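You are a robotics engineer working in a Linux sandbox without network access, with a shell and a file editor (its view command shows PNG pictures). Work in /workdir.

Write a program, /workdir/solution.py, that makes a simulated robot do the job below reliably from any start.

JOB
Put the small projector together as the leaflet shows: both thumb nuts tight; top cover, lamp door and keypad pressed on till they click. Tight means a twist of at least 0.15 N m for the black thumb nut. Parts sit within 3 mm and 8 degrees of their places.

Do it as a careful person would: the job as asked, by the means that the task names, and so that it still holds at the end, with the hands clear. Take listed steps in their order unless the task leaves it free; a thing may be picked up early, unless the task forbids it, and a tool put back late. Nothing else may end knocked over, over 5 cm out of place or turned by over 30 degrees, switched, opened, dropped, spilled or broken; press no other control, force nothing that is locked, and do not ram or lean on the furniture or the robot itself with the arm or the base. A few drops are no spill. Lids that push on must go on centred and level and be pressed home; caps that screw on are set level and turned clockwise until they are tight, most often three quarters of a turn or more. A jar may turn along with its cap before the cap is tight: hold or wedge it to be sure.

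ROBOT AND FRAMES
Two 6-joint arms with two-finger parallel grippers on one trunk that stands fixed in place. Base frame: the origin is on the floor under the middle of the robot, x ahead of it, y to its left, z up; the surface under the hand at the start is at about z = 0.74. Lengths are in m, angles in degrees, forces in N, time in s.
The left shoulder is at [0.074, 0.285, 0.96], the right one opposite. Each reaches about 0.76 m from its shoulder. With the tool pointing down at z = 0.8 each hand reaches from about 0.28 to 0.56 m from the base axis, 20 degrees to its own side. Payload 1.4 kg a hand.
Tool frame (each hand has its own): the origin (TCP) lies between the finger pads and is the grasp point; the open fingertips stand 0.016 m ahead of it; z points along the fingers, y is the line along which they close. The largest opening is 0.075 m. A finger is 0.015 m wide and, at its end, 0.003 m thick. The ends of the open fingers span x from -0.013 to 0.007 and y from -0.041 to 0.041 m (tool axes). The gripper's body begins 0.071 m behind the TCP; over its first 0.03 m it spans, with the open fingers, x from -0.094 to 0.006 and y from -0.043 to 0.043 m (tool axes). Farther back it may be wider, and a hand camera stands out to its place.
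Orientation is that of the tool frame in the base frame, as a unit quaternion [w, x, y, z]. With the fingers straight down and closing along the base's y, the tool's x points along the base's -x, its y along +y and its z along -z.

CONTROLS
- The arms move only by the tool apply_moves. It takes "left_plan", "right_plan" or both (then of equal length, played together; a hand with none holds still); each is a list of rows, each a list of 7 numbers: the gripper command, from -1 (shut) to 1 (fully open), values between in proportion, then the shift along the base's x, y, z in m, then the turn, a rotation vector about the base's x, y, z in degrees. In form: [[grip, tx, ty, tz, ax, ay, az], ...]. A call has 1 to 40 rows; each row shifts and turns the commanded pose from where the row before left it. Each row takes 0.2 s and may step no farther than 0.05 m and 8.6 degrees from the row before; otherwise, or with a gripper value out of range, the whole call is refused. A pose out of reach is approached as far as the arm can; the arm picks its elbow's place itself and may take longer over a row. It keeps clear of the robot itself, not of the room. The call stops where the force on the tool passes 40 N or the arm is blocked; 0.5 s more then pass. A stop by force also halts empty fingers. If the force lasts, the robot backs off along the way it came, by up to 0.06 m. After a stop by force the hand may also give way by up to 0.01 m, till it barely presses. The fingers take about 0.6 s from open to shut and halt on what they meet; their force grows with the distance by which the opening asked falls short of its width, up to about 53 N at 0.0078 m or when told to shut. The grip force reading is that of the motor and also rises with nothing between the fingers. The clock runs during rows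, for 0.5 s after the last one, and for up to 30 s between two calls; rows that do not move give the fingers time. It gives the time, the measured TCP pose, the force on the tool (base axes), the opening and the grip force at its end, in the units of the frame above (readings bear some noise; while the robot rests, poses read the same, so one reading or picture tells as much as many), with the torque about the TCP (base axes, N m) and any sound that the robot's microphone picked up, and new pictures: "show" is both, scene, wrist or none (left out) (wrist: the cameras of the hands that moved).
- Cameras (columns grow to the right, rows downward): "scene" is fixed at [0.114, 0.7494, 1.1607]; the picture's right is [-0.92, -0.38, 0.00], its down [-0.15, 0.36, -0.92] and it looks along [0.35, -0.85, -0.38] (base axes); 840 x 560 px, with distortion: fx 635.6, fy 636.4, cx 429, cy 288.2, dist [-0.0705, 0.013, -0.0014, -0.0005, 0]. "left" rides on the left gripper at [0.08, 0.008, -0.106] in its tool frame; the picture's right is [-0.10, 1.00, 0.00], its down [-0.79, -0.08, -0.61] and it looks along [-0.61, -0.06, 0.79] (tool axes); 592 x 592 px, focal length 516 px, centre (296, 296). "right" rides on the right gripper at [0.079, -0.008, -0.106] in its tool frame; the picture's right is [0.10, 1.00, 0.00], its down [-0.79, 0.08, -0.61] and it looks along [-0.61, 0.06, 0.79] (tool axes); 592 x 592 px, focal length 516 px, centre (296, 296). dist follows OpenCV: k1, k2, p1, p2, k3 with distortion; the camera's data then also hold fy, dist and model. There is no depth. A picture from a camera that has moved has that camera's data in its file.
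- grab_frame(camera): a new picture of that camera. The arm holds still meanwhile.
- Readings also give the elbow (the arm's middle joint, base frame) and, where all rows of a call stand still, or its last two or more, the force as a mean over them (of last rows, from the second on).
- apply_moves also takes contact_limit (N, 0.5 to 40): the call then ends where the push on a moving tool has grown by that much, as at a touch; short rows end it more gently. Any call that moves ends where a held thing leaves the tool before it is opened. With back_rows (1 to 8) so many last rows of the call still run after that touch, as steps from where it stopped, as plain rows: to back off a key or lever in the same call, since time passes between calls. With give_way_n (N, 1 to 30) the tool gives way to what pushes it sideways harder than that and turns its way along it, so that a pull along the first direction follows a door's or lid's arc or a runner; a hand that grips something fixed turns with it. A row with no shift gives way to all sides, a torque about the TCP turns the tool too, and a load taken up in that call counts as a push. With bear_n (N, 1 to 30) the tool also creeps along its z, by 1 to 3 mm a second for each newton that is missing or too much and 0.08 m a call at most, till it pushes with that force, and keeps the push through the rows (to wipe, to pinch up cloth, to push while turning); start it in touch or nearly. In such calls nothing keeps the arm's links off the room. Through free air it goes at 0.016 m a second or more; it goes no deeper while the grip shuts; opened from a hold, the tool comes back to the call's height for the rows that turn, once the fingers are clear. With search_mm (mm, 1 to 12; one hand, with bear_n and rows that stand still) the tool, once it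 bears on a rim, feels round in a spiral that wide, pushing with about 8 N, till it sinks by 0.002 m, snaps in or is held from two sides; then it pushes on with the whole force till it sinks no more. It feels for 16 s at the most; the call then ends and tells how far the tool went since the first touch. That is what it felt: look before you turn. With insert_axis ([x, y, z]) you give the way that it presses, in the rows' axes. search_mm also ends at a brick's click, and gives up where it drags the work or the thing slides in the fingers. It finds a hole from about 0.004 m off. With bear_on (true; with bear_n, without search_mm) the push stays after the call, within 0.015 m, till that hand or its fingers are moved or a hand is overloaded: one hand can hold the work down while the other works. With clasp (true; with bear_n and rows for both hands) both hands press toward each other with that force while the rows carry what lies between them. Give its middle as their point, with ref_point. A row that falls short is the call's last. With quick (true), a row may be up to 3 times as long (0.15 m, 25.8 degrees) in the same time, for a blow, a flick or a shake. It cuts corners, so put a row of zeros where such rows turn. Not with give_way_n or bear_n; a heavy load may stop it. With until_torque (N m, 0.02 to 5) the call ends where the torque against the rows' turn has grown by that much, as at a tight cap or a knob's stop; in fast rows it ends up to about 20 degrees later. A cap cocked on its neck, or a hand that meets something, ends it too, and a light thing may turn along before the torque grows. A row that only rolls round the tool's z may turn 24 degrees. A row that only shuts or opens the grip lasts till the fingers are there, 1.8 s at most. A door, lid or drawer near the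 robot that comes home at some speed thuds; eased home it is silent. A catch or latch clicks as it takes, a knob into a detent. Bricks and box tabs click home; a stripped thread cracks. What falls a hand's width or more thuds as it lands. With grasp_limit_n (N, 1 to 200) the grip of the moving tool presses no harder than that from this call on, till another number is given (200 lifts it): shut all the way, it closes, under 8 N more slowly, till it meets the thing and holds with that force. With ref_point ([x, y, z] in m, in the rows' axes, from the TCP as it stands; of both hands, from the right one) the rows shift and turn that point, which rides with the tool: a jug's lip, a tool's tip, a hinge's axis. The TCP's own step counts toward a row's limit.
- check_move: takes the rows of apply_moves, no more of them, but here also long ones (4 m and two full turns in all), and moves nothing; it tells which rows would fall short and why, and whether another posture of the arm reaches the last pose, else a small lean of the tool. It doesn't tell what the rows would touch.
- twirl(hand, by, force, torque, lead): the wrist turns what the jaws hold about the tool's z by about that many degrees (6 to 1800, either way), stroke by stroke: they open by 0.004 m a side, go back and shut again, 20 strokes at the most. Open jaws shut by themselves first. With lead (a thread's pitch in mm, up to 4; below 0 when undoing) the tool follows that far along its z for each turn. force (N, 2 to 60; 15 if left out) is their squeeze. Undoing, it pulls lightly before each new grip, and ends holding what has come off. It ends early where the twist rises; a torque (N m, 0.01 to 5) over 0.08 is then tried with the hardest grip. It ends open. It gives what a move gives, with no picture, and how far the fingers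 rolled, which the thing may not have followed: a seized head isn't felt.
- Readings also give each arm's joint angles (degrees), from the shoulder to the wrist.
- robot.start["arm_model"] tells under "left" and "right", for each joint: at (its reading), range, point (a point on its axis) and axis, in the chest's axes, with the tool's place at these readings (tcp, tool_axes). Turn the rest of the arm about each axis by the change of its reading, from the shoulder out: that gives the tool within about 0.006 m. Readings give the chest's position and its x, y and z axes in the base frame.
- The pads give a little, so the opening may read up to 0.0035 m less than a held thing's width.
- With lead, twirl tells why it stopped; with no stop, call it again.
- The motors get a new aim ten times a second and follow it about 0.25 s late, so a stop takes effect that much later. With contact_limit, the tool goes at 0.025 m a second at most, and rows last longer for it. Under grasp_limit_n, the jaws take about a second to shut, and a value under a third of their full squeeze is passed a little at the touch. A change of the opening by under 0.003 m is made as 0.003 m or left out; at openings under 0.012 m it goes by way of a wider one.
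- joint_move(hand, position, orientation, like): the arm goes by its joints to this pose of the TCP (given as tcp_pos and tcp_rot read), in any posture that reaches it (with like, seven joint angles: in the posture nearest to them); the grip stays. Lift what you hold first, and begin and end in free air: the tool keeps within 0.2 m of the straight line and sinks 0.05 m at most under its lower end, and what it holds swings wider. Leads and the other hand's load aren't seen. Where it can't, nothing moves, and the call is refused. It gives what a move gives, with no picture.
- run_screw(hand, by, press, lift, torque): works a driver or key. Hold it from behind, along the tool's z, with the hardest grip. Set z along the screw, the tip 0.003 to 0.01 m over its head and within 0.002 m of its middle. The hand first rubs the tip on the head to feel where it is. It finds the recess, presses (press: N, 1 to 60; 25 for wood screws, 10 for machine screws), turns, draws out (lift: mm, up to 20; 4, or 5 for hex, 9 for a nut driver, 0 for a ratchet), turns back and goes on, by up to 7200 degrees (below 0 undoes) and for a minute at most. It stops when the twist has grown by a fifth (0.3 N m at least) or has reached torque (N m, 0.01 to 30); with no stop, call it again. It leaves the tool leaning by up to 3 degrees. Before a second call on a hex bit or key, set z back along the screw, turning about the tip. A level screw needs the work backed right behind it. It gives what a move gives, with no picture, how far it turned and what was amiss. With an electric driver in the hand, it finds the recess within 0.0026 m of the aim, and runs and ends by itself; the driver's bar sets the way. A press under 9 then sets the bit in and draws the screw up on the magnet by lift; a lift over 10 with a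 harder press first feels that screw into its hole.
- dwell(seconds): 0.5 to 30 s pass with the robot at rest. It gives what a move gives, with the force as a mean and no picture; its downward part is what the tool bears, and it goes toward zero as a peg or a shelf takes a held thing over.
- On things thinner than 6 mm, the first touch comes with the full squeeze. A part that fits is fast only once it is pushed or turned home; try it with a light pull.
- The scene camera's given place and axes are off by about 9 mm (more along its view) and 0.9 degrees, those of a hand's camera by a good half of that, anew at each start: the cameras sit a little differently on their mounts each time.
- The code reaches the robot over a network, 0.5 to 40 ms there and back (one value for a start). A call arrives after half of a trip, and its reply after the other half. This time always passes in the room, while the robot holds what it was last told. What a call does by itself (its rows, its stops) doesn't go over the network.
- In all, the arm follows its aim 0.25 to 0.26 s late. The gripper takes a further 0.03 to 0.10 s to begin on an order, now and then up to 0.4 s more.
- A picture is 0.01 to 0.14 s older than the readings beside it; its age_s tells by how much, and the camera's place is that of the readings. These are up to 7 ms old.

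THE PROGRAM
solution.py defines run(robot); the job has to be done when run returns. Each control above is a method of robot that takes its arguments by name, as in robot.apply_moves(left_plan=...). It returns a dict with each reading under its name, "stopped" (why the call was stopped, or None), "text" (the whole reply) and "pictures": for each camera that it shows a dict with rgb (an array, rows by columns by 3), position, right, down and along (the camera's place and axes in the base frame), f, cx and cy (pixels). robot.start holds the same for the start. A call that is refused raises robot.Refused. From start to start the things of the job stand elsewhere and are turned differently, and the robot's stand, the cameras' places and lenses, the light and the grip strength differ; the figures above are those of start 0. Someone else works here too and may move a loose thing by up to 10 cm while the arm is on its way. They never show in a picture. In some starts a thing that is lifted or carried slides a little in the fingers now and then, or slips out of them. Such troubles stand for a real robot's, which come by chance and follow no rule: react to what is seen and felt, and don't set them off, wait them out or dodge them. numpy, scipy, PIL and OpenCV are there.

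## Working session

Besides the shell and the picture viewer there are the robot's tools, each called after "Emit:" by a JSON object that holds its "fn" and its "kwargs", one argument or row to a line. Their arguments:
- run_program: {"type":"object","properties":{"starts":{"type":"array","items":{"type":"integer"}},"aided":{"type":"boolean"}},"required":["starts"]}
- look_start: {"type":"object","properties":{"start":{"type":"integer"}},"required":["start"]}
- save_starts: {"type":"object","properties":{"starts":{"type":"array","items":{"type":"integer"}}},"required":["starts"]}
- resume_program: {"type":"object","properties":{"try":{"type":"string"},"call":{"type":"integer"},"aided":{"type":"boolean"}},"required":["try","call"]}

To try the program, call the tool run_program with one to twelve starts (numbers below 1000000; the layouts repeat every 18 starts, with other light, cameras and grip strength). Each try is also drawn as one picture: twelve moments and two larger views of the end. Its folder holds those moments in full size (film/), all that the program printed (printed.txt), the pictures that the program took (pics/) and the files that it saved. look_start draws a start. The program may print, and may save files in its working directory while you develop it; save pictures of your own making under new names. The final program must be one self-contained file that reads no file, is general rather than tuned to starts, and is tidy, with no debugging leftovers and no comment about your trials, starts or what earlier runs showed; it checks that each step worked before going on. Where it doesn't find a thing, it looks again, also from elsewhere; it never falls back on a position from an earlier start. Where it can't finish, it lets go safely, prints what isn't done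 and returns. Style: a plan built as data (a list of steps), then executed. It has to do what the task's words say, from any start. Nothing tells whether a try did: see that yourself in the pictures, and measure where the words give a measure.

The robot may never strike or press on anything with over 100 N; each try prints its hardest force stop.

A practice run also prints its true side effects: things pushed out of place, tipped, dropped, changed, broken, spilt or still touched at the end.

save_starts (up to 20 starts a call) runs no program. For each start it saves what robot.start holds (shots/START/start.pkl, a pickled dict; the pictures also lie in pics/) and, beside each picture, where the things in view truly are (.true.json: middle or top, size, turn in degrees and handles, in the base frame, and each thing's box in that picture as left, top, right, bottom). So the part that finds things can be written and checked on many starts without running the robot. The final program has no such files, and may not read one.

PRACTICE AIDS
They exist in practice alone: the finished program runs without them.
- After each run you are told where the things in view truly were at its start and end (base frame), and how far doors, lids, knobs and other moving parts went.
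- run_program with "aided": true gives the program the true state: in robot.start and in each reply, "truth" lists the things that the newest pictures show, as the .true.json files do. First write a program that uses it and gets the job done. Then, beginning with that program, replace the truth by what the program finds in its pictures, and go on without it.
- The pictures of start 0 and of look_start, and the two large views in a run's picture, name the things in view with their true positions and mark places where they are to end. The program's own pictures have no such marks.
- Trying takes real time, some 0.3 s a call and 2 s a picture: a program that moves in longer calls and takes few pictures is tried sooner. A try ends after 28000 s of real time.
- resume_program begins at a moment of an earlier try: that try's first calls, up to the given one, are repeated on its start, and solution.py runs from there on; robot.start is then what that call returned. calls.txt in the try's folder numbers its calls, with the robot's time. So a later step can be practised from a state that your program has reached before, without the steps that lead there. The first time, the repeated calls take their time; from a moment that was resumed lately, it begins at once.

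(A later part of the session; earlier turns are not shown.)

```bash
cd /workdir && cat src/h_plan.py
```

```text
# ------------------------------------------------- choosing grips and routes

# x, y and the height of the fingertips on the part, direction of closing, width (mm), and a cost
GRIPS = {
    "wheel": [(0, 0, 30, 0, 44, 0), (0, 0, 30, 90, 8, 0.8)],
    "optics": [(0, y, 20, 0, 56, cost) for y, cost in ((-6, 0), (4, 0.5), (15, 2), (-16, 1))] + [(0, 9.3, 35.5, 90, 24, 1.5)],
    "fan": [(0, 0, 34, 0, 50, 0), (0, 0, 34, 90, 15, 0.8), (-17, 0, 34, 90, 15, 2)],
    "lamp": [(0, 0, 36.5, 0, 8, 0.2), (0, 0, 21, 90, 46, 0), (0, 0, 21, 0, 46, 0.3),
             (0, -16, 24, 0, 46, 2), (16, 0, 24, 90, 46, 2)],
    "ballast": [(0, 0, 22, 0, 56, 0), (0, 0, 20, 90, 12, 0.5)],
    "blower": [(x, 0, 6.5, 90, 46, (x / 12) ** 2) for x in (-9, 0, 9, 16)],
    "mains": [(0, 0, 9, 90, 26, 0), (0, 0, 16.5, 0, 27.4, 2), (0, -9, 14, 0, 21.6, 3)],
    "filter": [(0, 0, 27, 0, 50, 0), (0, 0, 28, 90, 10, 0.8)],
    "speaker": [(0, 0, 17, 0, 36, 0), (0, 0, 17, 90, 12, 0.8)],
    "spacer": [(0, 0, 14, 0, 12, 0)],
    "video": [(0, 0, 6, 90, 23.4, 0), (0, 0, 6, 0, 24, 0.5)],
    "nut": [(0, 0, 10, 0, 22.4, 0)],
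    "keypad": [(0, 0, 6.8, 90, 31, 0), (0, 0, 6.8, 0, 49, 0.3)],
    "door": [(0, 0, 10.2, 90, 6.8, 0), (0, 0, 10.2, 0, 30.4, 0.5)],
    "cover": [(30, 61.5, 33, 90, 27, 0), (-46, -66.5, 33, 90, 17, 0.5), (-88.5, -34, 33, 0, 33, 1), (78.5, 35, 33, 0, 53, 1)],
    "case": [(x, s * 73.5, 13, 90, 3, abs(x) / 80) for x in (-75, -40, -10, 20, 75) for s in BOTH if (x, s) != (20, -1)]
            + [(s * 103.5, y, 13, 0, 3, 1) for y in (-50, 6) for s in BOTH],
}
PEGS = {"mains": [(27, 11, 11, angle, 13.4, 3) for angle in range(30, 200, 15)]}
TILTS = (-20, -10, 0, 10, 18, 25, 32, 38, 44, 50, 56, 62)
FINGERTIP = np.array([0.0, 0.0, 0.016])
FINGER_END = np.mgrid[-5:8:2, 0:1, 2:17:2].reshape(3, -1).T / 1000
TIGHT_ROOM = 0.0025
HOP = 3.0
YAWS = np.arange(0, 360, 15)


class Grip:
    """The tool's pose in a part's frame, the width between the fingers, a cost, and how the hand stands before it shuts."""

    def __init__(self, G, width, cost=0.0, approach=None):
        self.G, self.width, self.cost, self.approach = G, width, cost, approach or self

    def opening(self, room):
        return float(np.clip(self.width + 2 * room, 0.0125, FULL_OPENING))

    def clearance(self, relief, T):
        return relief.clearance(carry(T @ self.G, gripper_points(self.opening(TIGHT_ROOM))))

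    def roomiest(self, relief, T):
        """The opening that leaves the fingers most room between the part and whatever stands behind them."""
        openings = np.array([self.opening(room) for room in (0.0018, TIGHT_ROOM, 0.0035, 0.0045, 0.0065)])
        spare = np.array([relief.clearance(carry(T @ self.G, gripper_points(opening))) for opening in openings])
        return float(openings[spare == spare.max()].mean() if spare.any() else openings[1])

    def bite(self, relief, opening):
        """The share of a finger's end that would be inside the part if the fingers were only so far apart."""
        pads = [carry(self.G, FINGER_END + (0, side * opening / 2, 0)) for side in BOTH]
        return min(np.mean(pad[:, 2] < relief.layers[0][relief.cells(pad)]) for pad in pads)


def upright_grip(spot, yaw, tilt, width, cost):
    R = tool_turn(yaw, tilt)
    tip = np.asarray(spot, float) + (0, 0, 6 * abs(np.sin(np.radians(tilt))))
    tip[:2] += rz(yaw)[:2, 0] * 5 * np.sin(np.radians(tilt))
    return Grip(pose(tip / 1000 - R @ FINGERTIP, R), width / 1000, cost)


def grip_ways(kind, table=GRIPS):
    """Spot, yaw, width and cost of the grips on an upright part, but for those that its symmetry repeats."""
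    ways = (90, -90) if KINDS[kind].symmetry == 1 else (90,)
    return [(np.array([x, y, z], float), angle + way, width, cost) for x, y, z, angle, width, cost in table.get(kind, ()) for way in ways]


@functools.cache
def own_relief(kind):
    return Relief([(KINDS[kind].shape, np.eye(4))], ground=0.0)


@functools.cache
def grips_of(kind):
    grips = [upright_grip(spot, yaw, tilt, width, cost) for spot, yaw, width, cost in grip_ways(kind) for tilt in TILTS]
    return [grip for grip in grips if grip.clearance(own_relief(kind), np.eye(4))]


def askew(kind, grip, angle):
    """The grip with a hand that comes at the part from an angle; None if that would not take hold."""
    own, pivot = own_relief(kind), flat(*carry(grip.G, FINGERTIP * 0.6))
    G = pivot @ flat(0, 0, 0, angle) @ inv(pivot) @ grip.G
    wider = (Grip(G, width) for width in np.arange(grip.width, 0.069, 0.002))
    approach = next((way for way in wider if way.clearance(own, np.eye(4)) > 1), grip)
    if approach.width > grip.width + 0.001 and approach.bite(own, grip.width * 0.8) > 0.2:
        return Grip(grip.G, grip.width, grip.cost + 1 + abs(angle) / 10, approach)


@functools.cache
def far_grips(kind):
    """Grips for a long reach or a tight spot: high on the part and, where it has flat sides, short and askew."""
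    own, grips, flat_sides = own_relief(kind), [], KINDS[kind].symmetry != ROUND and kind not in LARGE
    ways = [(*way, flat_sides) for way in grip_ways(kind)] + [(*way, False) for way in grip_ways(kind, PEGS)]
    for (spot, yaw, width, cost, sided), tilt in itertools.product(ways, (0, 15, 28, 37, *range(44, 69, 2))):
        for short in range(0, 1 + 15 * sided, 5):
            higher = (upright_grip(spot - rz(yaw)[:, 0] * short + (0, 0, lift), yaw, tilt, width, cost + 0.5 + short / 7 + lift / 4)
                      for lift in range(13))
            grip = next((grip for grip in higher if grip.clearance(own, np.eye(4)) > 1), None)
            if grip and grip.bite(own, grip.width - 0.003) > 0.28:
                grips += [grip] + [askew(kind, grip, angle) for angle in (-27, -20, -10, 10, 20, 27) if sided]
    return [grip for grip in grips if grip]


def lying_grips(kind, rest):
    """Grips on a part that lies on its side; with those that come steeply from its top it can be stood up."""
    up, top, corners, grips = rest[2, :3], np.array([0.0, 0, 1]), KINDS[kind].shape.solids[0].corners, []
    across, middle = np.cross(up, top) / length(up[:2]), corners.mean(0)
    top = np.cross(across, up)
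    ways = [(across, top, tilt) for tilt in (-40, -20, 0, 20, 34, 40, 45, 50, 56)] + [(top, across, tilt) for tilt in (-40, -20, 0, 20, 40)]
    for closing, behind, tilt in ways:
        z = -np.cos(np.radians(tilt)) * up - np.sin(np.radians(tilt)) * behind
        tip = middle + (0, 0, 0.2 * np.ptp(corners[:, 2]) * (behind is top and tilt > 30))
        height = max(carry(rest, middle)[2] - 0.005, 0.0017) + 0.007 * abs(z @ behind)
        tip += up * (height - carry(rest, tip)[2])
        for way in BOTH:
            R = np.c_[np.cross(way * closing, z), way * closing, z]
            grips.append(Grip(pose(tip - R @ FINGERTIP, R), float(np.ptp(corners @ closing))))
    return grips


def copies(kind, T):
    """The poses in which a part looks as it does at T."""
    count = KINDS[kind].symmetry
    return np.array([T @ flat(0, 0, 0, 360 * k / count) for k in range(count)])


def strain(arm, T):
    """Costs for how awkward true tool poses are for the arm; infinite where they are out of reach."""
    x = arm.eye.numbers
    read = T @ inv(arm.eye.mount @ twisted(np.eye(4), x[12:18]) @ arm.eye.fingers)
    true = posture_of(arm.side, read)
    read[..., :3, 3] -= x[7:10] / 1000
    posture = posture_of(arm.side, read)
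    spares = [LONGEST - np.hypot(way[1], np.maximum(-way[2], way[2] + 0.05)) for way in (posture, true)]
    spare = np.minimum(*spares)
    q = np.moveaxis(joints_at(arm.side, posture), 0, -1) - x[:6]
    room = np.minimum(q - JOINT_LOW, JOINT_HIGH - q).min(-1)
    camera = T[..., 0, :3] @ CAMERA_SPOT + T[..., 0, 3]
    cost = (2 * np.maximum(0, 1 - spare / 0.04) ** 2 + np.maximum(0, 4 - spare / 0.0027) + np.maximum(0, 1 - room / 15)
            + np.maximum(0, 0.26 - posture[1]) / 0.05 + (np.maximum(0, np.abs(posture[4]) - 20) / 25) ** 2)
    return np.where((spares[0] > 0) & (spare > -0.005) & (room > 3) & (camera > 0.228) & (posture[1] > 0.16), cost, np.inf)


def tilt_of(T):
    """How far tool poses are tilted toward their camera's side."""
    return -np.degrees(np.arcsin(np.clip(T[..., 2, 0], -1, 1)))


def bench_cost(arm, T):
    return strain(arm, T) + (tilt_of(T) / 55) ** 2


def seat_cost(arm, kind, T):
    """Costs for tool poses that put a part into its place; a nut needs an upright hand that can turn."""
    cost = strain(arm, T) + ((tilt_of(T) + 3) / (13 if kind == "cover" else 17)) ** 2
    if kind != "nut":
        return cost
    stroke = np.max([strain(arm, T @ flat(0, 0, 0, angle)) for angle in (-50, 50)], 0)
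    return np.where(np.abs(tilt_of(T)) < 2.5, cost + stroke, np.inf)


def swing_of(arm, T):
    """The angles between which the hand can roll about its own axis from a pose."""
    angles = np.arange(-240, 241, 5)
    blocked = strain(arm, T @ np.array([flat(0, 0, 0, angle) for angle in angles])) > 3.5
    return angles[blocked & (angles <= 0)].max(initial=-240) + 15, angles[blocked & (angles >= 0)].min(initial=240) - 15


def cheapest(bounds, extra, most=400):
    """The index at which bounds plus a costly extra is least, and that sum."""
    best, least = None, np.inf
    order = np.argsort(bounds, axis=None)[:most]
    for index in zip(*np.unravel_index(order, bounds.shape)):
        if bounds[index] >= least:
            break
        value = bounds[index] + extra(*index)
        if value < least:
            best, least = index, value
    return best, least


def spots_for(kind, room, bench, rest=np.eye(4), step=0.024):
    """Poses on the bench in a stance, by places and yaws, and how far each keeps from what is in the way."""
    every = round(step / bench.CELL)
    places = bench.points[::every, ::every][room[::every, ::every] > 0.004]
    places = places[np.min([np.hypot(*(places - shoulder(side)[:2]).T) for side in SIDES.values()], 0) < 0.62]
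    poses = np.array([[flat(0, 0, BENCH, yaw) for yaw in YAWS]] * len(places)).reshape(-1, len(YAWS), 4, 4)
    poses[..., :2, 3] = places[:, None]
    foot = np.unique(carry(rest, box_points(KINDS[kind].shape, 0.012))[:, :2].round(5), axis=0)
    turned = np.array([foot @ rz(yaw)[:2, :2].T for yaw in YAWS])
    return poses @ rest, np.array([room[bench.cells(turned + place)].min(1) for place in places]).reshape(-1, len(YAWS))


def grip_options(job, kind, T, relief, far=False, shunned=()):
    """The cost, the arm, the grip and the part's pose as that grip sees it, for each way to take a part at T."""
    lying, options = lean_of(T) > 45, []
    starts = T[None] if lying else copies(kind, T)
    grips = lying_grips(kind, stance_of(kind, T)) if lying else far_grips(kind) if far else grips_of(kind)
    for arm, grip in itertools.product(job.arms.values(), grips):
        tools = starts @ grip.approach.G
        repeats = sum((np.abs(tools - tool).max((1, 2)) < 0.1) * 2.5 for tool in shunned)
        index, cost = cheapest(bench_cost(arm, tools) + grip.cost + repeats,
                               lambda k: SQUEEZE_COST[grip.approach.clearance(relief, starts[k])])
        if index:
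            options.append((cost, arm, grip, starts[index]))
    return sorted(options, key=lambda option: option[0])


def grip_cost(job, kind, T, relief, far=False):
    return min((option[0] for option in grip_options(job, kind, T, relief, far)), default=np.inf)


class Route:
    """The ways of a thing to its goals: straight, or by way of free spots where it is gripped anew."""

    def __init__(self, job, thing, goals, final, reserved=()):
        """With reserved, a scene that is yet to come about, the thing is only to be moved out of its way."""
        self.job, self.thing, self.goals, self.final = job, thing, goals, final
        scene = scene_of(t for t in job.world.known(thing) if not t.rides_with(thing))
        self.scene, self.relief, self.spots_only = scene + list(reserved), Relief(scene), bool(reserved)
        self.around_goal, self.later = (Relief(reserved), Relief(self.scene)) if reserved else (self.relief, self.relief)
        self.hands = [(arm, grip) for arm in job.arms.values() for grip in grips_of(thing.sort)]
        self.lying, self.rest = lean_of(thing.T) > 45, stance_of(thing.sort, thing.T)
        self.spots = self.beds = None

    def to_goal(self, arm, grip):
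        """The best goal for a thing held so, and its cost."""
        index, cost = cheapest(self.final(arm, self.goals @ grip.G),
                               lambda k: SQUEEZE_COST[grip.clearance(self.around_goal, self.goals[k])], 40)
        return index and self.goals[index], cost

    def free_spots(self, rest):
        """Poses on the bench in a stance, and costs for how crowded they are."""
        bench, topple = self.job.bench, 0.025 * (self.thing.sort in SLIM)
        poses, margins = spots_for(self.thing.sort, np.minimum(bench.room(self.scene), bench.room() - topple), bench, rest)
        roomy = margins.max(1) > 0.016
        return poses[roomy], np.where(margins > 0.016, 1.5 * np.maximum(0, 1 - margins / 0.05) ** 2, np.inf)[roomy]

    def study_spots(self):
        """For each free spot, the cost of going on from there with each hand and grip."""
        self.spots, crowding = self.free_spots(np.eye(4))
        count = self.thing.kind.symmetry
        costs = np.stack([bench_cost(arm, self.spots @ grip.G) for arm, grip in self.hands], -1)
        gripping = np.array([grip.cost for _, grip in self.hands])
        ahead = np.array([self.to_goal(*hand)[1] for hand in self.hands])
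        for _ in range(2):
            self.onward = (costs + gripping + ahead).reshape(len(costs), count, len(YAWS) // count, len(self.hands))
            remaining = np.tile(self.onward.min((1, 3)), count) + crowding + HOP
            ahead = np.minimum(ahead, (costs + remaining[..., None]).min((0, 1), initial=np.inf))
        self.remaining = remaining + 1.5 * self.thing.hops

    def to_stand(self, arm, grip):
        """The best free spot on which to stand a thing held so, and the cost of the whole way from there."""
        if self.spots is None:
            self.study_spots()

        def squeezes(place, yaw):
            onward = self.onward[place, :, yaw % self.onward.shape[2]]
            turned = self.spots[place, yaw % self.onward.shape[2]::self.onward.shape[2]]
            cost = SQUEEZE_COST[grip.clearance(self.relief, self.spots[place, yaw])]
            if np.isfinite(cost):
                cost += cheapest(onward, lambda k, m: SQUEEZE_COST[self.hands[m][1].clearance(self.later, turned[k])], 12)[1]
            return cost - onward.min()

        index, cost = cheapest(bench_cost(arm, self.spots @ grip.G) + self.remaining, squeezes, 80)
        return index and self.spots[index], cost

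    def study_beds(self):
        """For each free spot, the cost of standing the thing up with each hand and grip after it has been laid there."""
        self.beds, crowding = self.free_spots(self.rest)
        hands = [(arm, grip, self.to_stand(arm, grip)[1]) for arm in self.job.arms.values()
                 for grip in lying_grips(self.thing.sort, self.rest) if grip.G[2, 2] < -0.5]
        self.risers = [grip for _, grip, _ in hands]
        self.rising = np.stack([bench_cost(arm, self.beds @ grip.G) + cost + crowding + HOP for arm, grip, cost in hands], -1)
        self.rising[..., [not grip.clearance(Relief([]), raised(self.rest, BENCH)) for grip in self.risers]] = np.inf

    def to_bed(self, arm, grip):
        """The best free spot on which to lay a lying thing held so, and the cost of the whole way from there."""
        if self.beds is None:
            self.study_beds()

        def squeezes(*index):
            again = cheapest(self.rising[index], lambda k: SQUEEZE_COST[self.risers[k].clearance(self.relief, self.beds[index])], 6)[1]
            return SQUEEZE_COST[grip.clearance(self.relief, self.beds[index])] + again - self.rising[index].min()

        index, cost = cheapest(bench_cost(arm, self.beds @ grip.G) + self.rising.min(-1), squeezes, 100)
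        return index and self.beds[index], cost

    def to_spot(self, arm, grip):
        spot, cost = self.to_stand(arm, grip)
        return self.to_bed(arm, grip) if spot is None and self.lying else (spot, cost)

    def destination(self, arm, grip):
        """Where a thing held so should go next, whether that is a goal, and the cost."""
        goal, straight = (None, np.inf) if self.spots_only else self.to_goal(arm, grip)
        spot, roundabout = (None, np.inf) if straight < HOP + 1 else self.to_spot(arm, grip)
        return (goal, True, straight) if straight <= roundabout else (spot, False, roundabout)

    def first_grip(self, shunned=()):
        """The arm and grip with which to take the thing, its pose as that grip sees it, and the cost."""
        best = None, None, None, np.inf
        for far in (False, True):
            options = grip_options(self.job, self.thing.sort, self.thing.T, self.relief, far, shunned)
            for spots, (cost, arm, grip, start) in itertools.product((True,) if self.spots_only else (False, True), options):
                if cost + HOP * spots < best[3]:
                    total = cost + (self.to_spot if spots else self.to_goal)(arm, grip)[1]
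                    best = (arm, grip, start, total) if total < best[3] else best
            if best[3] < 8 or self.lying:
                break
        return best


def hooks(job, thing, shift, relief):
    """Costs, arms and poses in a thing's frame with which the shut fingertips can draw it by a shift."""
    own, hand = Relief([(thing.shape, thing.T)], BENCH + 0.003), gripper_points(0.0)
    ahead, aside = -shift / length(shift), np.cross(shift, (0, 0, 1)) / length(shift)
    tips = [thing.middle + (ahead * a + aside * b) / 1000 for a in range(-9, 46, 3) for b in range(-15, 16, 5)]
    ways = ([(tilt, 0, yaw) for tilt in (0, 25) for yaw in (-60, -25, 0, 25, 60)]
            + [(tilt, roll, 0) for tilt in (40, 50, 56, 60, 63, 66) for roll in (-90, 0, 90)])

    def resting(T):
        ends = carry(T, hand[hand[:, 2] > -0.03])
        return raised(T, np.max(own.layers[0][own.cells(ends)] - ends[:, 2]))

    for arm, (tilt, roll, yaw) in itertools.product(job.arms.values(), ways):
        out = thing.middle - shoulder(arm.side)
        R = tool_turn(np.degrees(np.arctan2(out[1], out[0])) + yaw, tilt) @ rz(roll)
        tools = np.array([resting(pose(tip - R @ FINGERTIP, R)) for tip in tips])
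        drawn = flat(*shift) @ tools
        for T, end, tip, cost in zip(tools, drawn, tips, np.maximum(bench_cost(arm, tools), bench_cost(arm, drawn))):
            hook = (resting(shifted(T, -0.012 * ahead)) - T)[2, 3] if np.isfinite(cost) else 0
            if hook > 0.0008 and all(relief.clearance(carry(P, hand)) for P in (T, end)):
                yield cost + 0.02 / min(hook, 0.008) + 60 * length(tip - thing.middle), arm, inv(thing.T) @ T


def best_rake(job, thing):
    """The arm, its pose in a thing's frame, and the shift by which to draw the thing out of a crowd or into reach."""
    scene = scene_of(t for t in job.world.known(thing) if not t.rides_with(thing))
    relief, room, foot = Relief(scene), job.bench.room(scene), carry(thing.T, box_points(thing.shape, 0.012))

    def drawback(shift):
        margin = min(room[job.bench.cells(foot + shift * share)].min() for share in (0.5, 1))
        far = min(length((thing.middle + shift - shoulder(side))[:2]) for side in SIDES.values())
        return np.inf if margin < 0.004 else (0.02 / min(margin, 0.02) + max(0.0, far - 0.6) / 0.004
                                              + min(20, grip_cost(job, thing.sort, shifted(thing.T, shift), relief)))

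    shifts = [(drawback(shift), shift) for shift in (rz(angle)[:, 0] * far for angle in YAWS for far in (0.02, 0.035))]
    for cost, shift in sorted(shifts, key=lambda option: option[0])[:12]:
        best = min(hooks(job, thing, shift, relief), key=lambda option: option[0], default=None) if np.isfinite(cost) else None
        if best:
            return *best[1:], shift
    raise Trouble(f"no grip reaches the {thing.kind.title}")


def seated_scene(T, before):
    """The case at T with all that goes into it before the named part."""
    names = list(SEATS)[:list(SEATS).index(before)]
    return [(KINDS["case"].shape, T)] + [(KINDS[name.split()[0]].shape, T @ SEATS[name].in_case) for name in names]


def work_costs(job, places):
    """For poses of the case, the summed cost of fitting all parts that are still loose."""
    total = np.zeros(len(places))
    loose = [job.world[name] for name in SEATS if not job.world[name].fitted]
    for thing in sorted(loose, key=lambda thing: thing.sort != "nut"):
        relief, alive = Relief(seated_scene(np.eye(4), thing.name), ground=0.0), np.isfinite(total)
        seats = copies(thing.sort, SEATS[thing.name].in_case)[::3 if thing.kind.symmetry == ROUND else 1]
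        least = np.full(alive.sum(), np.inf)
        for grip in grips_of(thing.sort):
            if not -15 < tilt_of(grip.G) < (1 if thing.sort == "nut" else 35):
                continue
            at_hand = thing.known and lean_of(thing.T) < 45
            fetch = {arm: min(HOP + 1.5, bench_cost(arm, copies(thing.sort, thing.T) @ grip.G).min() if at_hand else np.inf)
                     for arm in job.arms.values()}
            for seat in seats:
                squeeze = SQUEEZE_COST[grip.clearance(relief, seat)] + grip.cost
                for arm in fetch if np.isfinite(squeeze) else ():
                    least = np.minimum(least, seat_cost(arm, thing.sort, places[alive] @ (seat @ grip.G)) + squeeze + fetch[arm])
        total[alive] += np.minimum(least, 25)
        total[total > total.min() + 60] = np.inf
    return total


def in_the_way(thing, places, margin=0.02):
    """Whether a thing stands where the case would at each of these poses."""
    rim = np.unique(box_points(thing.shape, 0.03)[:, :2], axis=0)
    rim = carry(thing.T, np.c_[rim, np.full(len(rim), thing.kind.middle[2])])
    local = (rim[:, :2] - places[..., None, :2, 3]) @ places[..., :2, :2]
    return np.any(np.all(np.abs(local) < KINDS["case"].size[:2] / 2 + margin, -1), -1)


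def hemmed_in(job, thing, T):
    """Whether the case at T, with all that goes into it first, would keep the hands from a part that they can take now."""
    if thing.hops > 1 or length(thing.middle - T[:3, 3]) > 0.3:
        return False
    others, gone = job.world.known(thing), ["case", *itertools.takewhile(lambda name: name != thing.name, SEATS)]
    scenes = seated_scene(T, thing.name) + scene_of(t for t in others if t.name not in gone), scene_of(others)
    costs = (min(grip_cost(job, thing.sort, thing.T, relief, far) for far in (False, True)) for relief in map(Relief, scenes))
    return grip_cost(job, thing.sort, thing.T, Relief(scenes[0])) > 6 and next(costs) > next(costs) + 4


def best_case_place(job):
    """Where the case should stand for the work: its present pose, if moving it is not worth the trouble."""
    world, case = job.world, job.world["case"]
    others = [t for t in world.known(case) if t.parent is not case]
    fixed = [t for t in others if t.sort in ("holder", "cover", "leaflet")]
    places, margins = spots_for("case", job.bench.room(scene_of(fixed)), job.bench, step=0.02)
    places, margins = places[margins > 0.018], margins[margins > 0.018]
    moving = np.min([bench_cost(arm, case.T @ grip.G) + bench_cost(arm, places @ grip.G) + grip.cost
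                     for arm in job.arms.values() for grip in grips_of("case")
                     if np.isfinite(strain(arm, case.T @ grip.G))] + [np.full(len(places), np.inf)], 0)
    moving += HOP * (1 + case.hops) + np.maximum(0, 1 - margins / 0.04) * 2
    moving += sum(in_the_way(thing, places) * (HOP + 1) for thing in others if thing not in fixed)
    places, moving = places[np.isfinite(moving)], moving[np.isfinite(moving)]
    if case.parent is None:
        places, moving = np.concatenate([case.T[None], places]), np.r_[0, moving]
    return places[np.argmin(moving + work_costs(job, places))]


class Lookouts:
    """Tool poses high over the bench, their costs, and how well each shows each place on the bench."""

    def __init__(self, arm, view, places):
        poses = np.array([pose((x, y, z), tool_turn(np.degrees(np.arctan2(y - 0.3 * arm.side, x - 0.06)) + by, tilt))
                          for x in np.arange(0.28, 0.64, 0.07) for y in np.arange(-0.15, 0.56, 0.07) * arm.side
                          for z in (0.92, 1.0) for by in range(-90, 91, 30) for tilt in (-20, -5, 10, 25)])
        costs = strain(arm, poses)
        self.poses, self.costs, self.places = poses[costs < 2.5], costs[costs < 2.5], places
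        self.view, self.to_camera = view.without_colours(), inv(arm.eye.fingers)
        self.blind = cv2.dilate(np.pad(view.hidden, 1, constant_values=1).astype(np.uint8), disc(30))[1:-1, 1:-1]
        self.shown = np.array([self.shown_from(T) for T in self.poses], np.float32)

    def shown_from(self, T):
        camera = T @ self.to_camera
        column, row = np.clip(self.view.pixels(carry(inv(camera), self.places)), 0, np.array(self.view.size) - 1).astype(int).T
        sight = self.places - camera[:3, 3]
        distance = np.linalg.norm(sight, axis=1)
        return ((1 - self.blind[row, column]) * np.clip((0.65 - distance) / 0.2, 0, 1)
                * np.clip((-sight[:, 2] / distance - 0.42) / 0.25, 0, 1))

    def best(self, T, interest, puzzling, costs):
        """The index of the lookout that shows the most for the way to it from T, and that gain.

        Puzzling things, of which it is not known which way they face, should be seen from that side."""
        gains = self.shown @ interest
        for thing in puzzling:
            sight = thing.middle - (self.poses @ self.to_camera)[:, :3, 3]
            side = np.abs(sight @ thing.T[:3, 1]) / np.linalg.norm(sight, axis=1)
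            gains += 40 * side ** 2 * self.shown[:, np.linalg.norm(self.places - thing.middle, axis=1).argmin()]
        way = np.linalg.norm(self.poses[:, :3, 3] - T[:3, 3], axis=1) + 0.2 * np.linalg.norm(self.poses[:, :3, 0] - T[:3, 0], axis=1)
        gains /= 1 + 0.1 * costs + 0.5 * way
        return gains.argmax(), gains.max()
```

```bash
cd /workdir && cat src/j_job.py src/k_run.py
```

```text
# ---------------------------------------------------------------- the job

SQUEEZE = {"case": 50, "cover": 50, "keypad": 45, "door": 45}
ON_BENCH = np.array([1, 1, 0.2, 0.2, 0.2, 1])
TAKEN = np.array([1.2, 0.5, 1.2, 0.6, 0.8, 0.6])
LET_GO = np.array([1.2, 1.2, 2, 2, 2, 1.5])
IDLE, STIFF, TIGHT, PITCH = 0.08, 0.1, 0.18, 0.0008
OFFSETS = [rz(137.5 * k)[:, 0] * 0.00055 * max(0, k - 1) ** 0.5 for k in range(22)]
PEEKS = [(0.05, 0, 0), (0.075, 0, 0), (0.1, 0, 0), (0.13, 0, 0), (0.16, 0, 0), (0.1, 0, 0.04)]
CLICKING = ("cover", "keypad", "door")
SEATED = np.array([0.3, 0.3, 0.3, 0.3, 0.3, 0.6])


class Job(Scout):
    """What the robot can do with the things on its bench."""

    def __init__(self, robot):
        super().__init__(robot)
        self.shunned, self.case_goal = [], None

    # ---- handling

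    def pick(self, arm, thing, grip, start):
        """Takes a thing, whose pose the grip sees as start, and lifts it."""
        self.use(arm)
        self.world.put_turned(thing, min(copies(thing.sort, thing.T), key=lambda T: gap_between(T, start)[1]))
        way = grip.approach
        goal = lambda: thing.T @ way.G
        arm.grip = FULL_OPENING
        arm.travel(arm.above(goal(), FULL_OPENING, 0.016))
        self.world.loosen(thing, ON_BENCH * (1, 1, 0, 0, 0, 1))
        if not self.see(arm, thing):
            self.shunned.append(goal())
            raise Lost(thing)
        if not way.clearance(arm.relief(thing), thing.T) or not np.isfinite(strain(arm, goal())):
            raise Trouble(f"no room to grip the {thing.kind.title}")
        arm.grip = way.roomiest(arm.relief(), thing.T)
        reach = carry(thing.T, thing.shape.corners)[:, 2].max() - carry(goal(), FINGERTIP)[2]
        arm.settle(raised(goal(), min(reach, 0.016) + 0.008), 1.0, 4)
        arm.descend(goal())
        arm.set_grip(0.0, grasp_limit_n=SQUEEZE.get(thing.sort, 30))
        width, leeway = arm.opening + 0.0008, min(0.004, grip.width * 0.6)
        if not grip.width - leeway < width < way.width + leeway:
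            self.shunned.append(goal())
            raise Lost(thing)
        hold = grip if way is grip else Grip(blend(grip.G, way.G, np.clip((width - grip.width) / (way.width - grip.width), 0, 1)), width)
        moved = inv(arm.T) @ goal()
        between = pose((moved[0, 3], 0, moved[2, 3]), ry(turn_of(moved)[1]))
        self.world.put(thing, arm.T @ between @ inv(hold.G), TAKEN * (1 if way is grip else (3, 3, 3, 8, 2, 8)), arm.eye)
        arm.held, arm.hold, thing.fitted = thing, hold, False
        arm.go(arm.above(arm.T, spare=0.012), pace=0.4)

    def check_hold(self, arm):
        if arm.opening < 0.0012:
            raise Lost(arm.held)

    def holding(self, thing):
        return next((arm for arm in self.arms.values() if arm.held is thing), None)

    def let_go(self, arm, T, spreads, host=None):
        """Opens as far as there is room, rises, and looks at the thing, which is taken to be at T."""
        thing, grip = arm.held, Grip(inv(arm.held.local), arm.opening + 0.0005)
        arm.set_grip(grip.roomiest(Relief(arm.surroundings() + [(thing.shape, T)]), T))
        self.world.put(thing, T, spreads, host)
        arm.held = None
        self.withdraw(arm)
        return self.see(arm, thing)

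    def withdraw(self, arm):
        """Straight up out of the work, and only then wide open; what hangs on the backs of the fingers is set back."""
        low, narrow = arm.T, arm.opening
        for _ in range(3):
            arm.go(arm.above(low, FULL_OPENING, 0.012), pace=0.4)
            arm.set_grip(FULL_OPENING)
            if arm.opening > FULL_OPENING - 0.005:
                return
            arm.go(low, pace=0.2)
            narrow = max(0.0, min(narrow, arm.opening) - 0.0032)
            arm.set_grip(narrow)
        raise Trouble("the fingers do not come free")

    def set_down(self, arm, T):
        thing = arm.held
        goal = lambda height: raised(T, height) @ inv(thing.local)
        arm.travel(arm.above(goal(0), spare=0.02))
        self.check_hold(arm)
        self.see(arm)
        arm.settle(goal(0.012), 3.0, 3)
        arm.descend(goal(-0.0005), 0.1)
        if arm.miss(goal(0))[2] < -6:
            self.bench.block(self.bench.covered([(thing.shape, T)]))
            raise Trouble(f"the {thing.kind.title} does not come down to the bench")
        thing.hops += 1
        if not self.let_go(arm, at_rest(thing.sort, thing.T), ON_BENCH * (2, 2, 1, 1, 1, 2)):
            raise Lost(thing)

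    def put_away(self, arm):
        """Sets what an arm holds on a free spot nearby."""
        thing = arm.held
        self.use(arm)
        room = self.bench.room(scene_of(self.world.known(thing)))
        spots, margins = spots_for(thing.sort, room, self.bench, stance_of(thing.sort, thing.T))
        costs = bench_cost(arm, spots @ inv(thing.local)) + 5 * np.linalg.norm(spots[..., :3, 3] - arm.T[:3, 3], axis=-1)
        costs += np.where(margins > 0.008, 0.05 / np.maximum(margins, 0.008), np.inf)
        grip, relief = Grip(inv(thing.local), arm.opening), arm.relief()
        index, _ = cheapest(costs, lambda *index: SQUEEZE_COST[grip.clearance(relief, raised(spots[index], 0.006))], 3000)
        if index is None:
            raise Trouble(f"there is no room for the {thing.kind.title}")
        self.set_down(arm, spots[index])

    def rake(self, thing):
        """Draws a thing that no grip reaches to a better place, with the shut fingertips hooked over it."""
        arm, G, shift = best_rake(self, thing)
        self.use(arm)
        arm.grip = FULL_OPENING
        arm.travel(arm.above(thing.T @ G, FULL_OPENING))
        if not self.see(arm, thing):
            raise Lost(thing)
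        T, arm.grip = thing.T @ G, 0.0
        arm.settle(raised(T, 0.01), 2.0, 2)
        self.world.loosen(thing, ON_BENCH * (3, 3, 0, 0, 0, 8))
        arm.move([arm.aim_for(shifted(T, shift * share), push) for share, push in ((0, 0), (0, 4), (1, 4), (1, 0))], pace=0.08)
        thing.local = shifted(thing.T, (arm.T - T)[:3, 3] * (1, 1, 0))
        self.withdraw(arm)
        if not self.see(arm, thing):
            raise Lost(thing)

    def lower(self, arm, at):
        """Lets the held part down till it bears lightly on whatever is under it."""
        seat = SEATS[arm.held.name]
        arm.move([arm.aim_for(at(seat.entry - 0.002)), arm.aim_for(at(max(seat.depth, seat.entry - 0.005)), 3)], pace=0.08)

    def lift_off(self, arm, at, look=True):
        arm.go(raised(arm.T, 0.006 + max(0.0, (at(SEATS[arm.held.name].entry) - arm.T)[2, 3])), pace=0.1)
        self.check_hold(arm)
        if look:
            self.see(arm)

    def feel_rim(self, arm, goal, S):
        """Sets the held part on the rim beside its place; returns the height that the arm reads there."""
        thing, seat = arm.held, SEATS[arm.held.name]
        beside = lambda height: goal(height) @ flat(0, 0.0045, 0)
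        arm.settle(beside(seat.entry + 0.005), 1.0, 2)
        self.lower(arm, beside)
        level = arm.read[2, 3]
        self.world.touches(thing, self.world[seat.host], raised(S, seat.entry - 0.0007), 4.5)
        self.lift_off(arm, goal)
        return level

    def feel_in(self, arm, goal, rim):
        """Lowers the held part onto the rim that guides it, which is felt or only seen; tells whether it went past."""
        self.lower(arm, goal)
        sunk = (goal(SEATS[arm.held.name].entry) - arm.T)[2, 3] > 0.0032 if rim is None else rim - arm.read[2, 3] > 0.0016
        return sunk and length((goal(0) - arm.T)[:2, 3]) < 0.0045

    def seek(self, arm, goal, S):
        """Tries spot after spot round its place till the held part sinks in; returns the way down there."""
        thing, world = arm.held, self.world
        seat, host = SEATS[thing.name], world[SEATS[thing.name].host]
        rim = self.feel_rim(arm, goal, S) if seat.shallow else None
        arm.heard = ""
        for k, offset in enumerate(OFFSETS):
            aside = lambda height: shifted(goal(height), offset)
            arm.settle(aside(seat.entry + 0.003), *((0.6, 2) if k else (0.4, 5)))
            if self.feel_in(arm, aside, rim):
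                return aside
            if thing.sort == "cover":
                world.loosen(host, NUDGED)
                return aside
            if k % 6 == 0:
                world.flex(arm.eye, 1.5)
                world.loosen(world["case"], ON_BENCH * (1, 1, 0, 0, 0, 0.5))
                self.see(arm, thing, host)
                world.touches(thing, host, raised(S, seat.entry), 2.5)
            self.lift_off(arm, goal, k % 3 == 0)
        raise Trouble(f"the {thing.kind.title} does not go in")

    def peeks(self, arm, T):
        """Poses beside T from which the camera sees edges of the case that run both ways, past the held cover."""
        view, case, cover = copy.copy(self.view), self.world["case"], arm.held
        block, parts = Shape([box(105, 75, (0, COVER_HEIGHT), WHITE)]), scene_of(t for t in self.world.known() if t.parent is case)

        def worth(P):
            view.camera, view.fingers = P @ inv(arm.eye.fingers), [(view.mask, P)]
            seen = Outline(view, case.shape, case.T, parts + [(block, P @ cover.local)]).by_direction().min()
            return min(seen, 25) - 90 * gap_between(P, T)[0] - 30 * any(gap_between(P, Q)[0] < 0.02 for Q in self.shunned)

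        beside = [arm.above(shifted(T, rz(angle) @ shift)) for angle in range(0, 360, 30) for shift in PEEKS]
        room = self.bench.room()
        beside = [P for P in beside if strain(arm, P) < 4 and room[self.bench.cells((P @ cover.local)[:3, 3])] > 0.04]
        return sorted([T] + beside, key=worth, reverse=True)[:3]

    def line_up(self, arm, S):
        """Brings the held part over its place; returns the tool's pose as a function of the part's height."""
        thing = arm.held
        seat = SEATS[thing.name]
        host, case = self.world[seat.host], self.world["case"]
        goal = lambda height: raised(host.T @ S, height) @ inv(thing.local)
        over = lambda: arm.above(goal(seat.entry), spare=0.014)
        for T in self.peeks(arm, over()) if thing.sort == "cover" else [over()]:
            arm.travel(T)
            self.check_hold(arm)
            self.world.loosen(case, ON_BENCH * (0.5, 0.5, 0, 0, 0, 0.3))
            if self.see(arm, host):
                break
            self.shunned.append(T)
        else:
            raise Lost(case)
        if thing.sort == "cover":
            arm.travel(over())
            arm.settle(over(), 1.5, 3)
            self.see(arm)
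        arm.settle(goal(seat.entry + 0.006), 0.9, 3)
        self.see(arm)
        return goal

    def insert(self, arm, S):
        """Puts the held part into its place, which is S on its host, and lets go."""
        thing, world = arm.held, self.world
        seat = SEATS[thing.name]
        host, goal = world[seat.host], self.line_up(arm, S)
        aside = self.seek(arm, goal, S)
        if not seat.shallow and thing.sort != "cover":
            arm.move([arm.aim_for(aside(seat.depth), 3)], pace=0.1)
        if thing.sort == "nut":
            G = inv(thing.local)
            at = lambda angle: raised(host.T @ S @ flat(0, 0, 0, -angle), seat.depth) @ G
            S = S @ flat(0, 0, 0, -self.stroke(arm, at, swing_of(arm, at(0))[1], [IDLE])[0])
            goal = lambda height: raised(host.T @ S, height) @ G
        arm.go(goal(max(seat.depth, (arm.T - goal(0))[2, 3])))
        world.loosen(world["case"], ON_BENCH * (1, 1, 0, 0, 0, 0.5))
        if not self.let_go(arm, host.T @ raised(S, seat.depth * seat.shallow), LET_GO * (1 + (thing.sort == "cover")), host):
            raise Lost(thing)
        thing.fast = thing.sort in CLICKING and arm.clicked
        self.check_seat(thing)

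    def stroke(self, arm, at, span, idle, stiff=0):
        """Turns a nut clockwise till it gets stiff, bearing down so that the case stays put.

        One that has been stiff is gripped harder and felt in short steps, as the fingers may ride over its knurl.
        Tells how far it went and by how much the twist was above the idle ones, to which it adds."""
        arm.set_grip(0.0, grasp_limit_n=min(46, 26 + 4 * max(1, stiff)))
        effort = 0.0
        for first, last in itertools.pairwise(np.linspace(0, min(span, 50), 5) if stiff else np.linspace(0, span, int(span / 75) + 2)):
            if abs(arm.opening - 0.0215) > 0.003:
                raise Trouble("the fingers lost the thumb nut")
            stopped = arm.play([arm.aim_for(at(angle), 6) for angle in np.linspace(first, last, int((last - first) / 13) + 2)[1:]], pace=2)
            effort = max(effort, (STIFF + TIGHT) / 2 if stopped else arm.torque - np.median(idle))
            if stopped or effort > (TIGHT if stiff else STIFF):
                break
            idle += [arm.torque] * (not stiff)
        return wrap(yaw_of(at(0) @ inv(arm.T)) - 120) + 120, effort

    def check_seat(self, thing):
        """Notes and tells whether a part is seen in its place; one that is yet to be pressed home need only be near it."""
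        world, seat = self.world, SEATS[thing.name]
        host, middle = world[seat.host], flat(*thing.kind.middle)
        local, leeway = inv(host.T) @ thing.T, 2 if thing.sort == "cover" else 1.5 if thing.sort in CLICKING else 1
        S = min(copies(thing.sort, seat.S), key=lambda S: gap_between(local, S)[1])
        rest = raised(S, np.clip((local - S)[2, 3], 0, seat.depth * seat.shallow))
        off = twist(local @ middle, rest @ middle)
        thing.fitted = thing.fast or (length(off[:2]) < 2 * leeway and -5 < off[2] < 0.5 + 2 * leeway ** 2 and length(off[3:5]) < 3 + leeway
                                      and (abs(off[5]) < 4 or thing.kind.symmetry == ROUND))
        if thing.fitted and thing.sort not in CLICKING:
            world.put(thing, host.T @ rest, SEATED, host)
            world["case"].facing = 2.0
            world["case"].shape = Shape(case_solids(min(12, sum(t.fitted for t in world.known()))))
        elif thing.fitted and thing.parent is None:
            world.put(thing, thing.T, LET_GO, host)
        return thing.fitted

    def recover(self, lost=None):
        """After trouble: rises with what is held, or lets go of what is not, so that the work can go on."""
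        arm = self.working
        if arm is not None and arm.held is not None and (arm.opening < 0.0012 or arm.grip > 0):
            lost, arm.held = arm.held, None
        if lost is not None:
            lost.forget()
        if arm is None:
            return
        if arm.held is not None:
            arm.draw_back()
            return
        if arm.grip == 0:
            arm.set_grip(max(0.0125, arm.opening + 2 * TIGHT_ROOM))
        self.withdraw(arm)

    # ---- the steps of the plan

    def hop(self, thing, goals, final, reserved=()):
        """Takes a thing up and sets it on a free spot, or holds it for a goal; returns the arm and that goal."""
        for arm in self.arms.values():
            if arm.held not in (None, thing):
                self.put_away(arm)
        self.find(thing)
        arm = self.holding(thing)
        if arm is None:
            route = Route(self, thing, goals(), final, reserved)
            arm, grip, start, cost = route.first_grip(self.shunned)
            if arm is None or cost > 22 and thing.parent is None and thing.sort not in LARGE and thing.hops < 2:
                thing.hops += 0.5
                self.rake(thing)
                return None, None
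            T = route.destination(arm, grip)[0]
            if thing.sort in LARGE and T is not None and T[2, 3] < BENCH + 0.001:
                self.check_spot(thing, T)
            self.pick(arm, thing, grip, start)
        self.use(arm)
        self.check_hold(arm)
        self.see(arm)
        distance, angle = gap_between(arm.hold.G, inv(thing.local))
        grip = arm.hold if distance < 0.003 + 0.004 * (thing.sort in LARGE) and angle < 5 else Grip(inv(thing.local), arm.hold.width)
        T, is_goal, _ = Route(self, thing, goals(), final, reserved).destination(arm, grip)
        if T is None:
            self.put_away(arm)
        elif not is_goal:
            self.set_down(arm, T)
        return arm, T if is_goal else None

    def place_case(self):
        """One move toward a place of the case where the hands can work in it; tells whether it is there."""
        case = self.world["case"]
        self.find(case)
        if self.case_goal is None:
            self.case_goal = best_case_place(self)
        T = self.case_goal
        stays = np.all(np.less(gap_between(T, case.T), (0.005, 3)))
        for thing in self.world.known(case):
            if thing.name in SEATS and thing.sort != "cover" and (
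                    self.holding(thing) or not stays and in_the_way(thing, T, 0.015) or hemmed_in(self, thing, T)):
                self.hop(thing, lambda: copies(thing.sort, T @ SEATS[thing.name].in_case),
                         lambda arm, tools: seat_cost(arm, thing.sort, tools), seated_scene(T, thing.name))
                return False
        if stays and not self.holding(case):
            return True
        self.case_goal = None
        arm, goal = self.hop(case, lambda: T[None], bench_cost)
        if goal is None:
            self.case_goal = T
        else:
            self.set_down(arm, goal)
        return False

    def fit(self, name):
        """One move of a part toward its place; tells whether it is there."""
        thing, seat = self.world[name], SEATS[name]
        host = self.world[seat.host]
        self.find(self.world["case"])
        self.find(thing)
        if thing.parent is None and self.check_seat(thing):
            return True
        arm, goal = self.hop(thing, lambda: copies(thing.sort, host.T @ seat.S),
                             lambda arm, tools: seat_cost(arm, thing.sort, tools))
        if goal is not None:
            self.insert(arm, min(copies(thing.sort, seat.S), key=lambda S: gap_between(host.T @ S, goal)[1]))
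        return thing.fitted

    def press(self, name):
        """Presses a part home with the shut fingertips; tells whether it has clicked."""
        thing, seat = self.world[name], SEATS[name]
        if not (thing.fitted and thing.known or self.fit(name)):
            return False
        grips = [upright_grip((0, 0, thing.shape.high[2] * 1000), yaw, tilt, 0, 0) for yaw in YAWS for tilt in (0, 10, 20, 30)]
        _, arm, G = min(((strain(arm, thing.T @ grip.G) + (tilt_of(grip.G) / 15) ** 2 + 0.5 * (arm is not self.working), arm, grip.G)
                         for arm in self.arms.values() for grip in grips), key=lambda option: option[0])
        self.use(arm)
        arm.travel(arm.above(thing.T @ G, spare=0.03))
        if not self.see(arm, thing):
            raise Lost(thing if self.see(arm, thing.parent) else self.world["case"])
        arm.grip = 0.0
        arm.settle(raised(thing.T @ G, 0.008), 1.5, 2)
        arm.heard = "snap" * thing.fast
        arm.push(thing.T @ G)
        self.withdraw(arm)
        thing.fitted = thing.fast = arm.clicked
        self.world.loosen(self.world["case"], ON_BENCH * (1.5, 1.5, 0, 0, 0, 1))
        if thing.fast:
            self.world.put(thing, thing.parent.T @ seat.S, SEATED, thing.parent)
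        else:
            self.world.loosen(thing, LET_GO)
        self.see(arm, thing)
        return thing.fast

    def tighten(self, name):
        """Runs a thumb nut down its stud, stroke by stroke, and tightens it; tells whether it is tight."""
        nut, case, seat = self.world[name], self.world["case"], SEATS[name]
        if not (nut.fitted and case.known or self.fit(name)):
            return False
        G, options = upright_grip(GRIPS["nut"][0][:3], 0, 0, 0, 0).G, []
        for arm in self.arms.values():
            for S in copies("nut", seat.S)[::2]:
                first, last = swing_of(arm, case.T @ S @ G)
                options.append((last - first + 40 * (arm is self.working), arm, S @ flat(0, 0, 0, -first), last - first))
        _, arm, S, span = max(options, key=lambda option: option[0])
        if span < 30:
            raise Trouble("no hand can turn at the stud")
        at = lambda angle: raised(case.T @ S @ flat(0, 0, 0, -angle), (nut.local - S)[2, 3]) @ G
        self.use(arm)
        arm.grip, idle, stiff = 0.04, [IDLE], 0
        arm.travel(arm.above(at(0)))
        if not self.see(arm, nut):
            raise Lost(nut if self.see(arm, case) else case)
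        for _ in range(int(3400 / span) + 10):
            self.world.loosen(case, ON_BENCH * (1.5, 1.5, 0, 0, 0, 1))
            if not self.see(arm, case):
                raise Lost(case)
            arm.settle(at(0), 1.8, 3)
            angle, effort = self.stroke(arm, at, span, idle, stiff)
            stiff = stiff + 1 if effort > STIFF else 0
            nut.fast = stiff > 1 and effort > TIGHT
            nut.local[2, 3] = max(seat.S[2, 3], nut.local[2, 3] - PITCH * angle / 360 - nut.fast)
            arm.move([arm.aim_for(at(angle)), 0.04])
            if nut.fast:
                self.withdraw(arm)
                return True
            arm.move([arm.aim_for(raised(at(back), 0.003)) for back in np.linspace(angle, 0, int(angle / 22) + 2)], pace=3)
        raise Trouble("the thumb nut does not get tight")

    def stand_clear(self):
        """Sets down whatever is still held and takes both hands away from the work."""
        for arm in self.arms.values():
            if arm.held is not None:
                self.put_away(arm)
        if self.working is not None:
            self.park(self.working)
        return True


# ---------------------------------------------------------------- the plan

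Step = collections.namedtuple("Step", "words action parts")
ATTEMPTS = 20

PLAN = [
    Step("find all the parts", Job.survey, ()),
    Step("set the bottom case where the hands can work in it", Job.place_case, ()),
    Step("fit the colour wheel", Job.fit, ("wheel",)),
    Step("fit the optical unit", Job.fit, ("optics",)),
    Step("fit the exhaust fan", Job.fit, ("fan",)),
    Step("fit the lamp", Job.fit, ("lamp",)),
    Step("fit the blower", Job.fit, ("blower",)),
    Step("fit the ballast card", Job.fit, ("ballast",)),
    Step("fit the mains board", Job.fit, ("mains",)),
    Step("fit the filter", Job.fit, ("filter",)),
    Step("fit the loudspeaker", Job.fit, ("speaker",)),
    Step("put on the first spacer", Job.fit, ("spacer 1",)),
    Step("put on the second spacer", Job.fit, ("spacer 2",)),
    Step("put on the video board", Job.fit, ("video",)),
    Step("put on the first thumb nut", Job.fit, ("nut 1",)),
    Step("tighten the first thumb nut", Job.tighten, ("nut 1",)),
    Step("put on the second thumb nut", Job.fit, ("nut 2",)),
    Step("tighten the second thumb nut", Job.tighten, ("nut 2",)),
    Step("put on the top cover", Job.fit, ("cover",)),
    Step("press the top cover home", Job.press, ("cover",)),
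    Step("put in the keypad", Job.fit, ("keypad",)),
    Step("press the keypad home", Job.press, ("keypad",)),
    Step("put on the lamp door", Job.fit, ("door",)),
    Step("press the lamp door home", Job.press, ("door",)),
]
LAST_STEP = Step("take the hands clear", Job.stand_clear, ())


def carry_out(job, step):
    """Works at a step till it is seen to be done; returns why it is not, if so."""
    job.shunned, why, trouble = [], "it did not come right", None
    for _ in range(ATTEMPTS):
        try:
            if trouble is not None:
                job.recover(getattr(trouble, "thing", None))
            trouble = None
            if step.action(job, *step.parts):
                return None
        except (Trouble, job.robot.Refused) as error:
            why, trouble = str(error), error
        except Impossible as error:
            return str(error)
    return why


def run(robot):
    job = Job(robot)
    for index, step in enumerate(PLAN):
        why = carry_out(job, step)
        if why:
            print(f"Could not {step.words}: {why}. Neither this nor the {len(PLAN) - index - 1} steps after it are done.")
            break
    else:
        print("The projector is put together.")
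    why = carry_out(job, LAST_STEP)
    if why:
        print(f"Could not {LAST_STEP.words}: {why}.")
```

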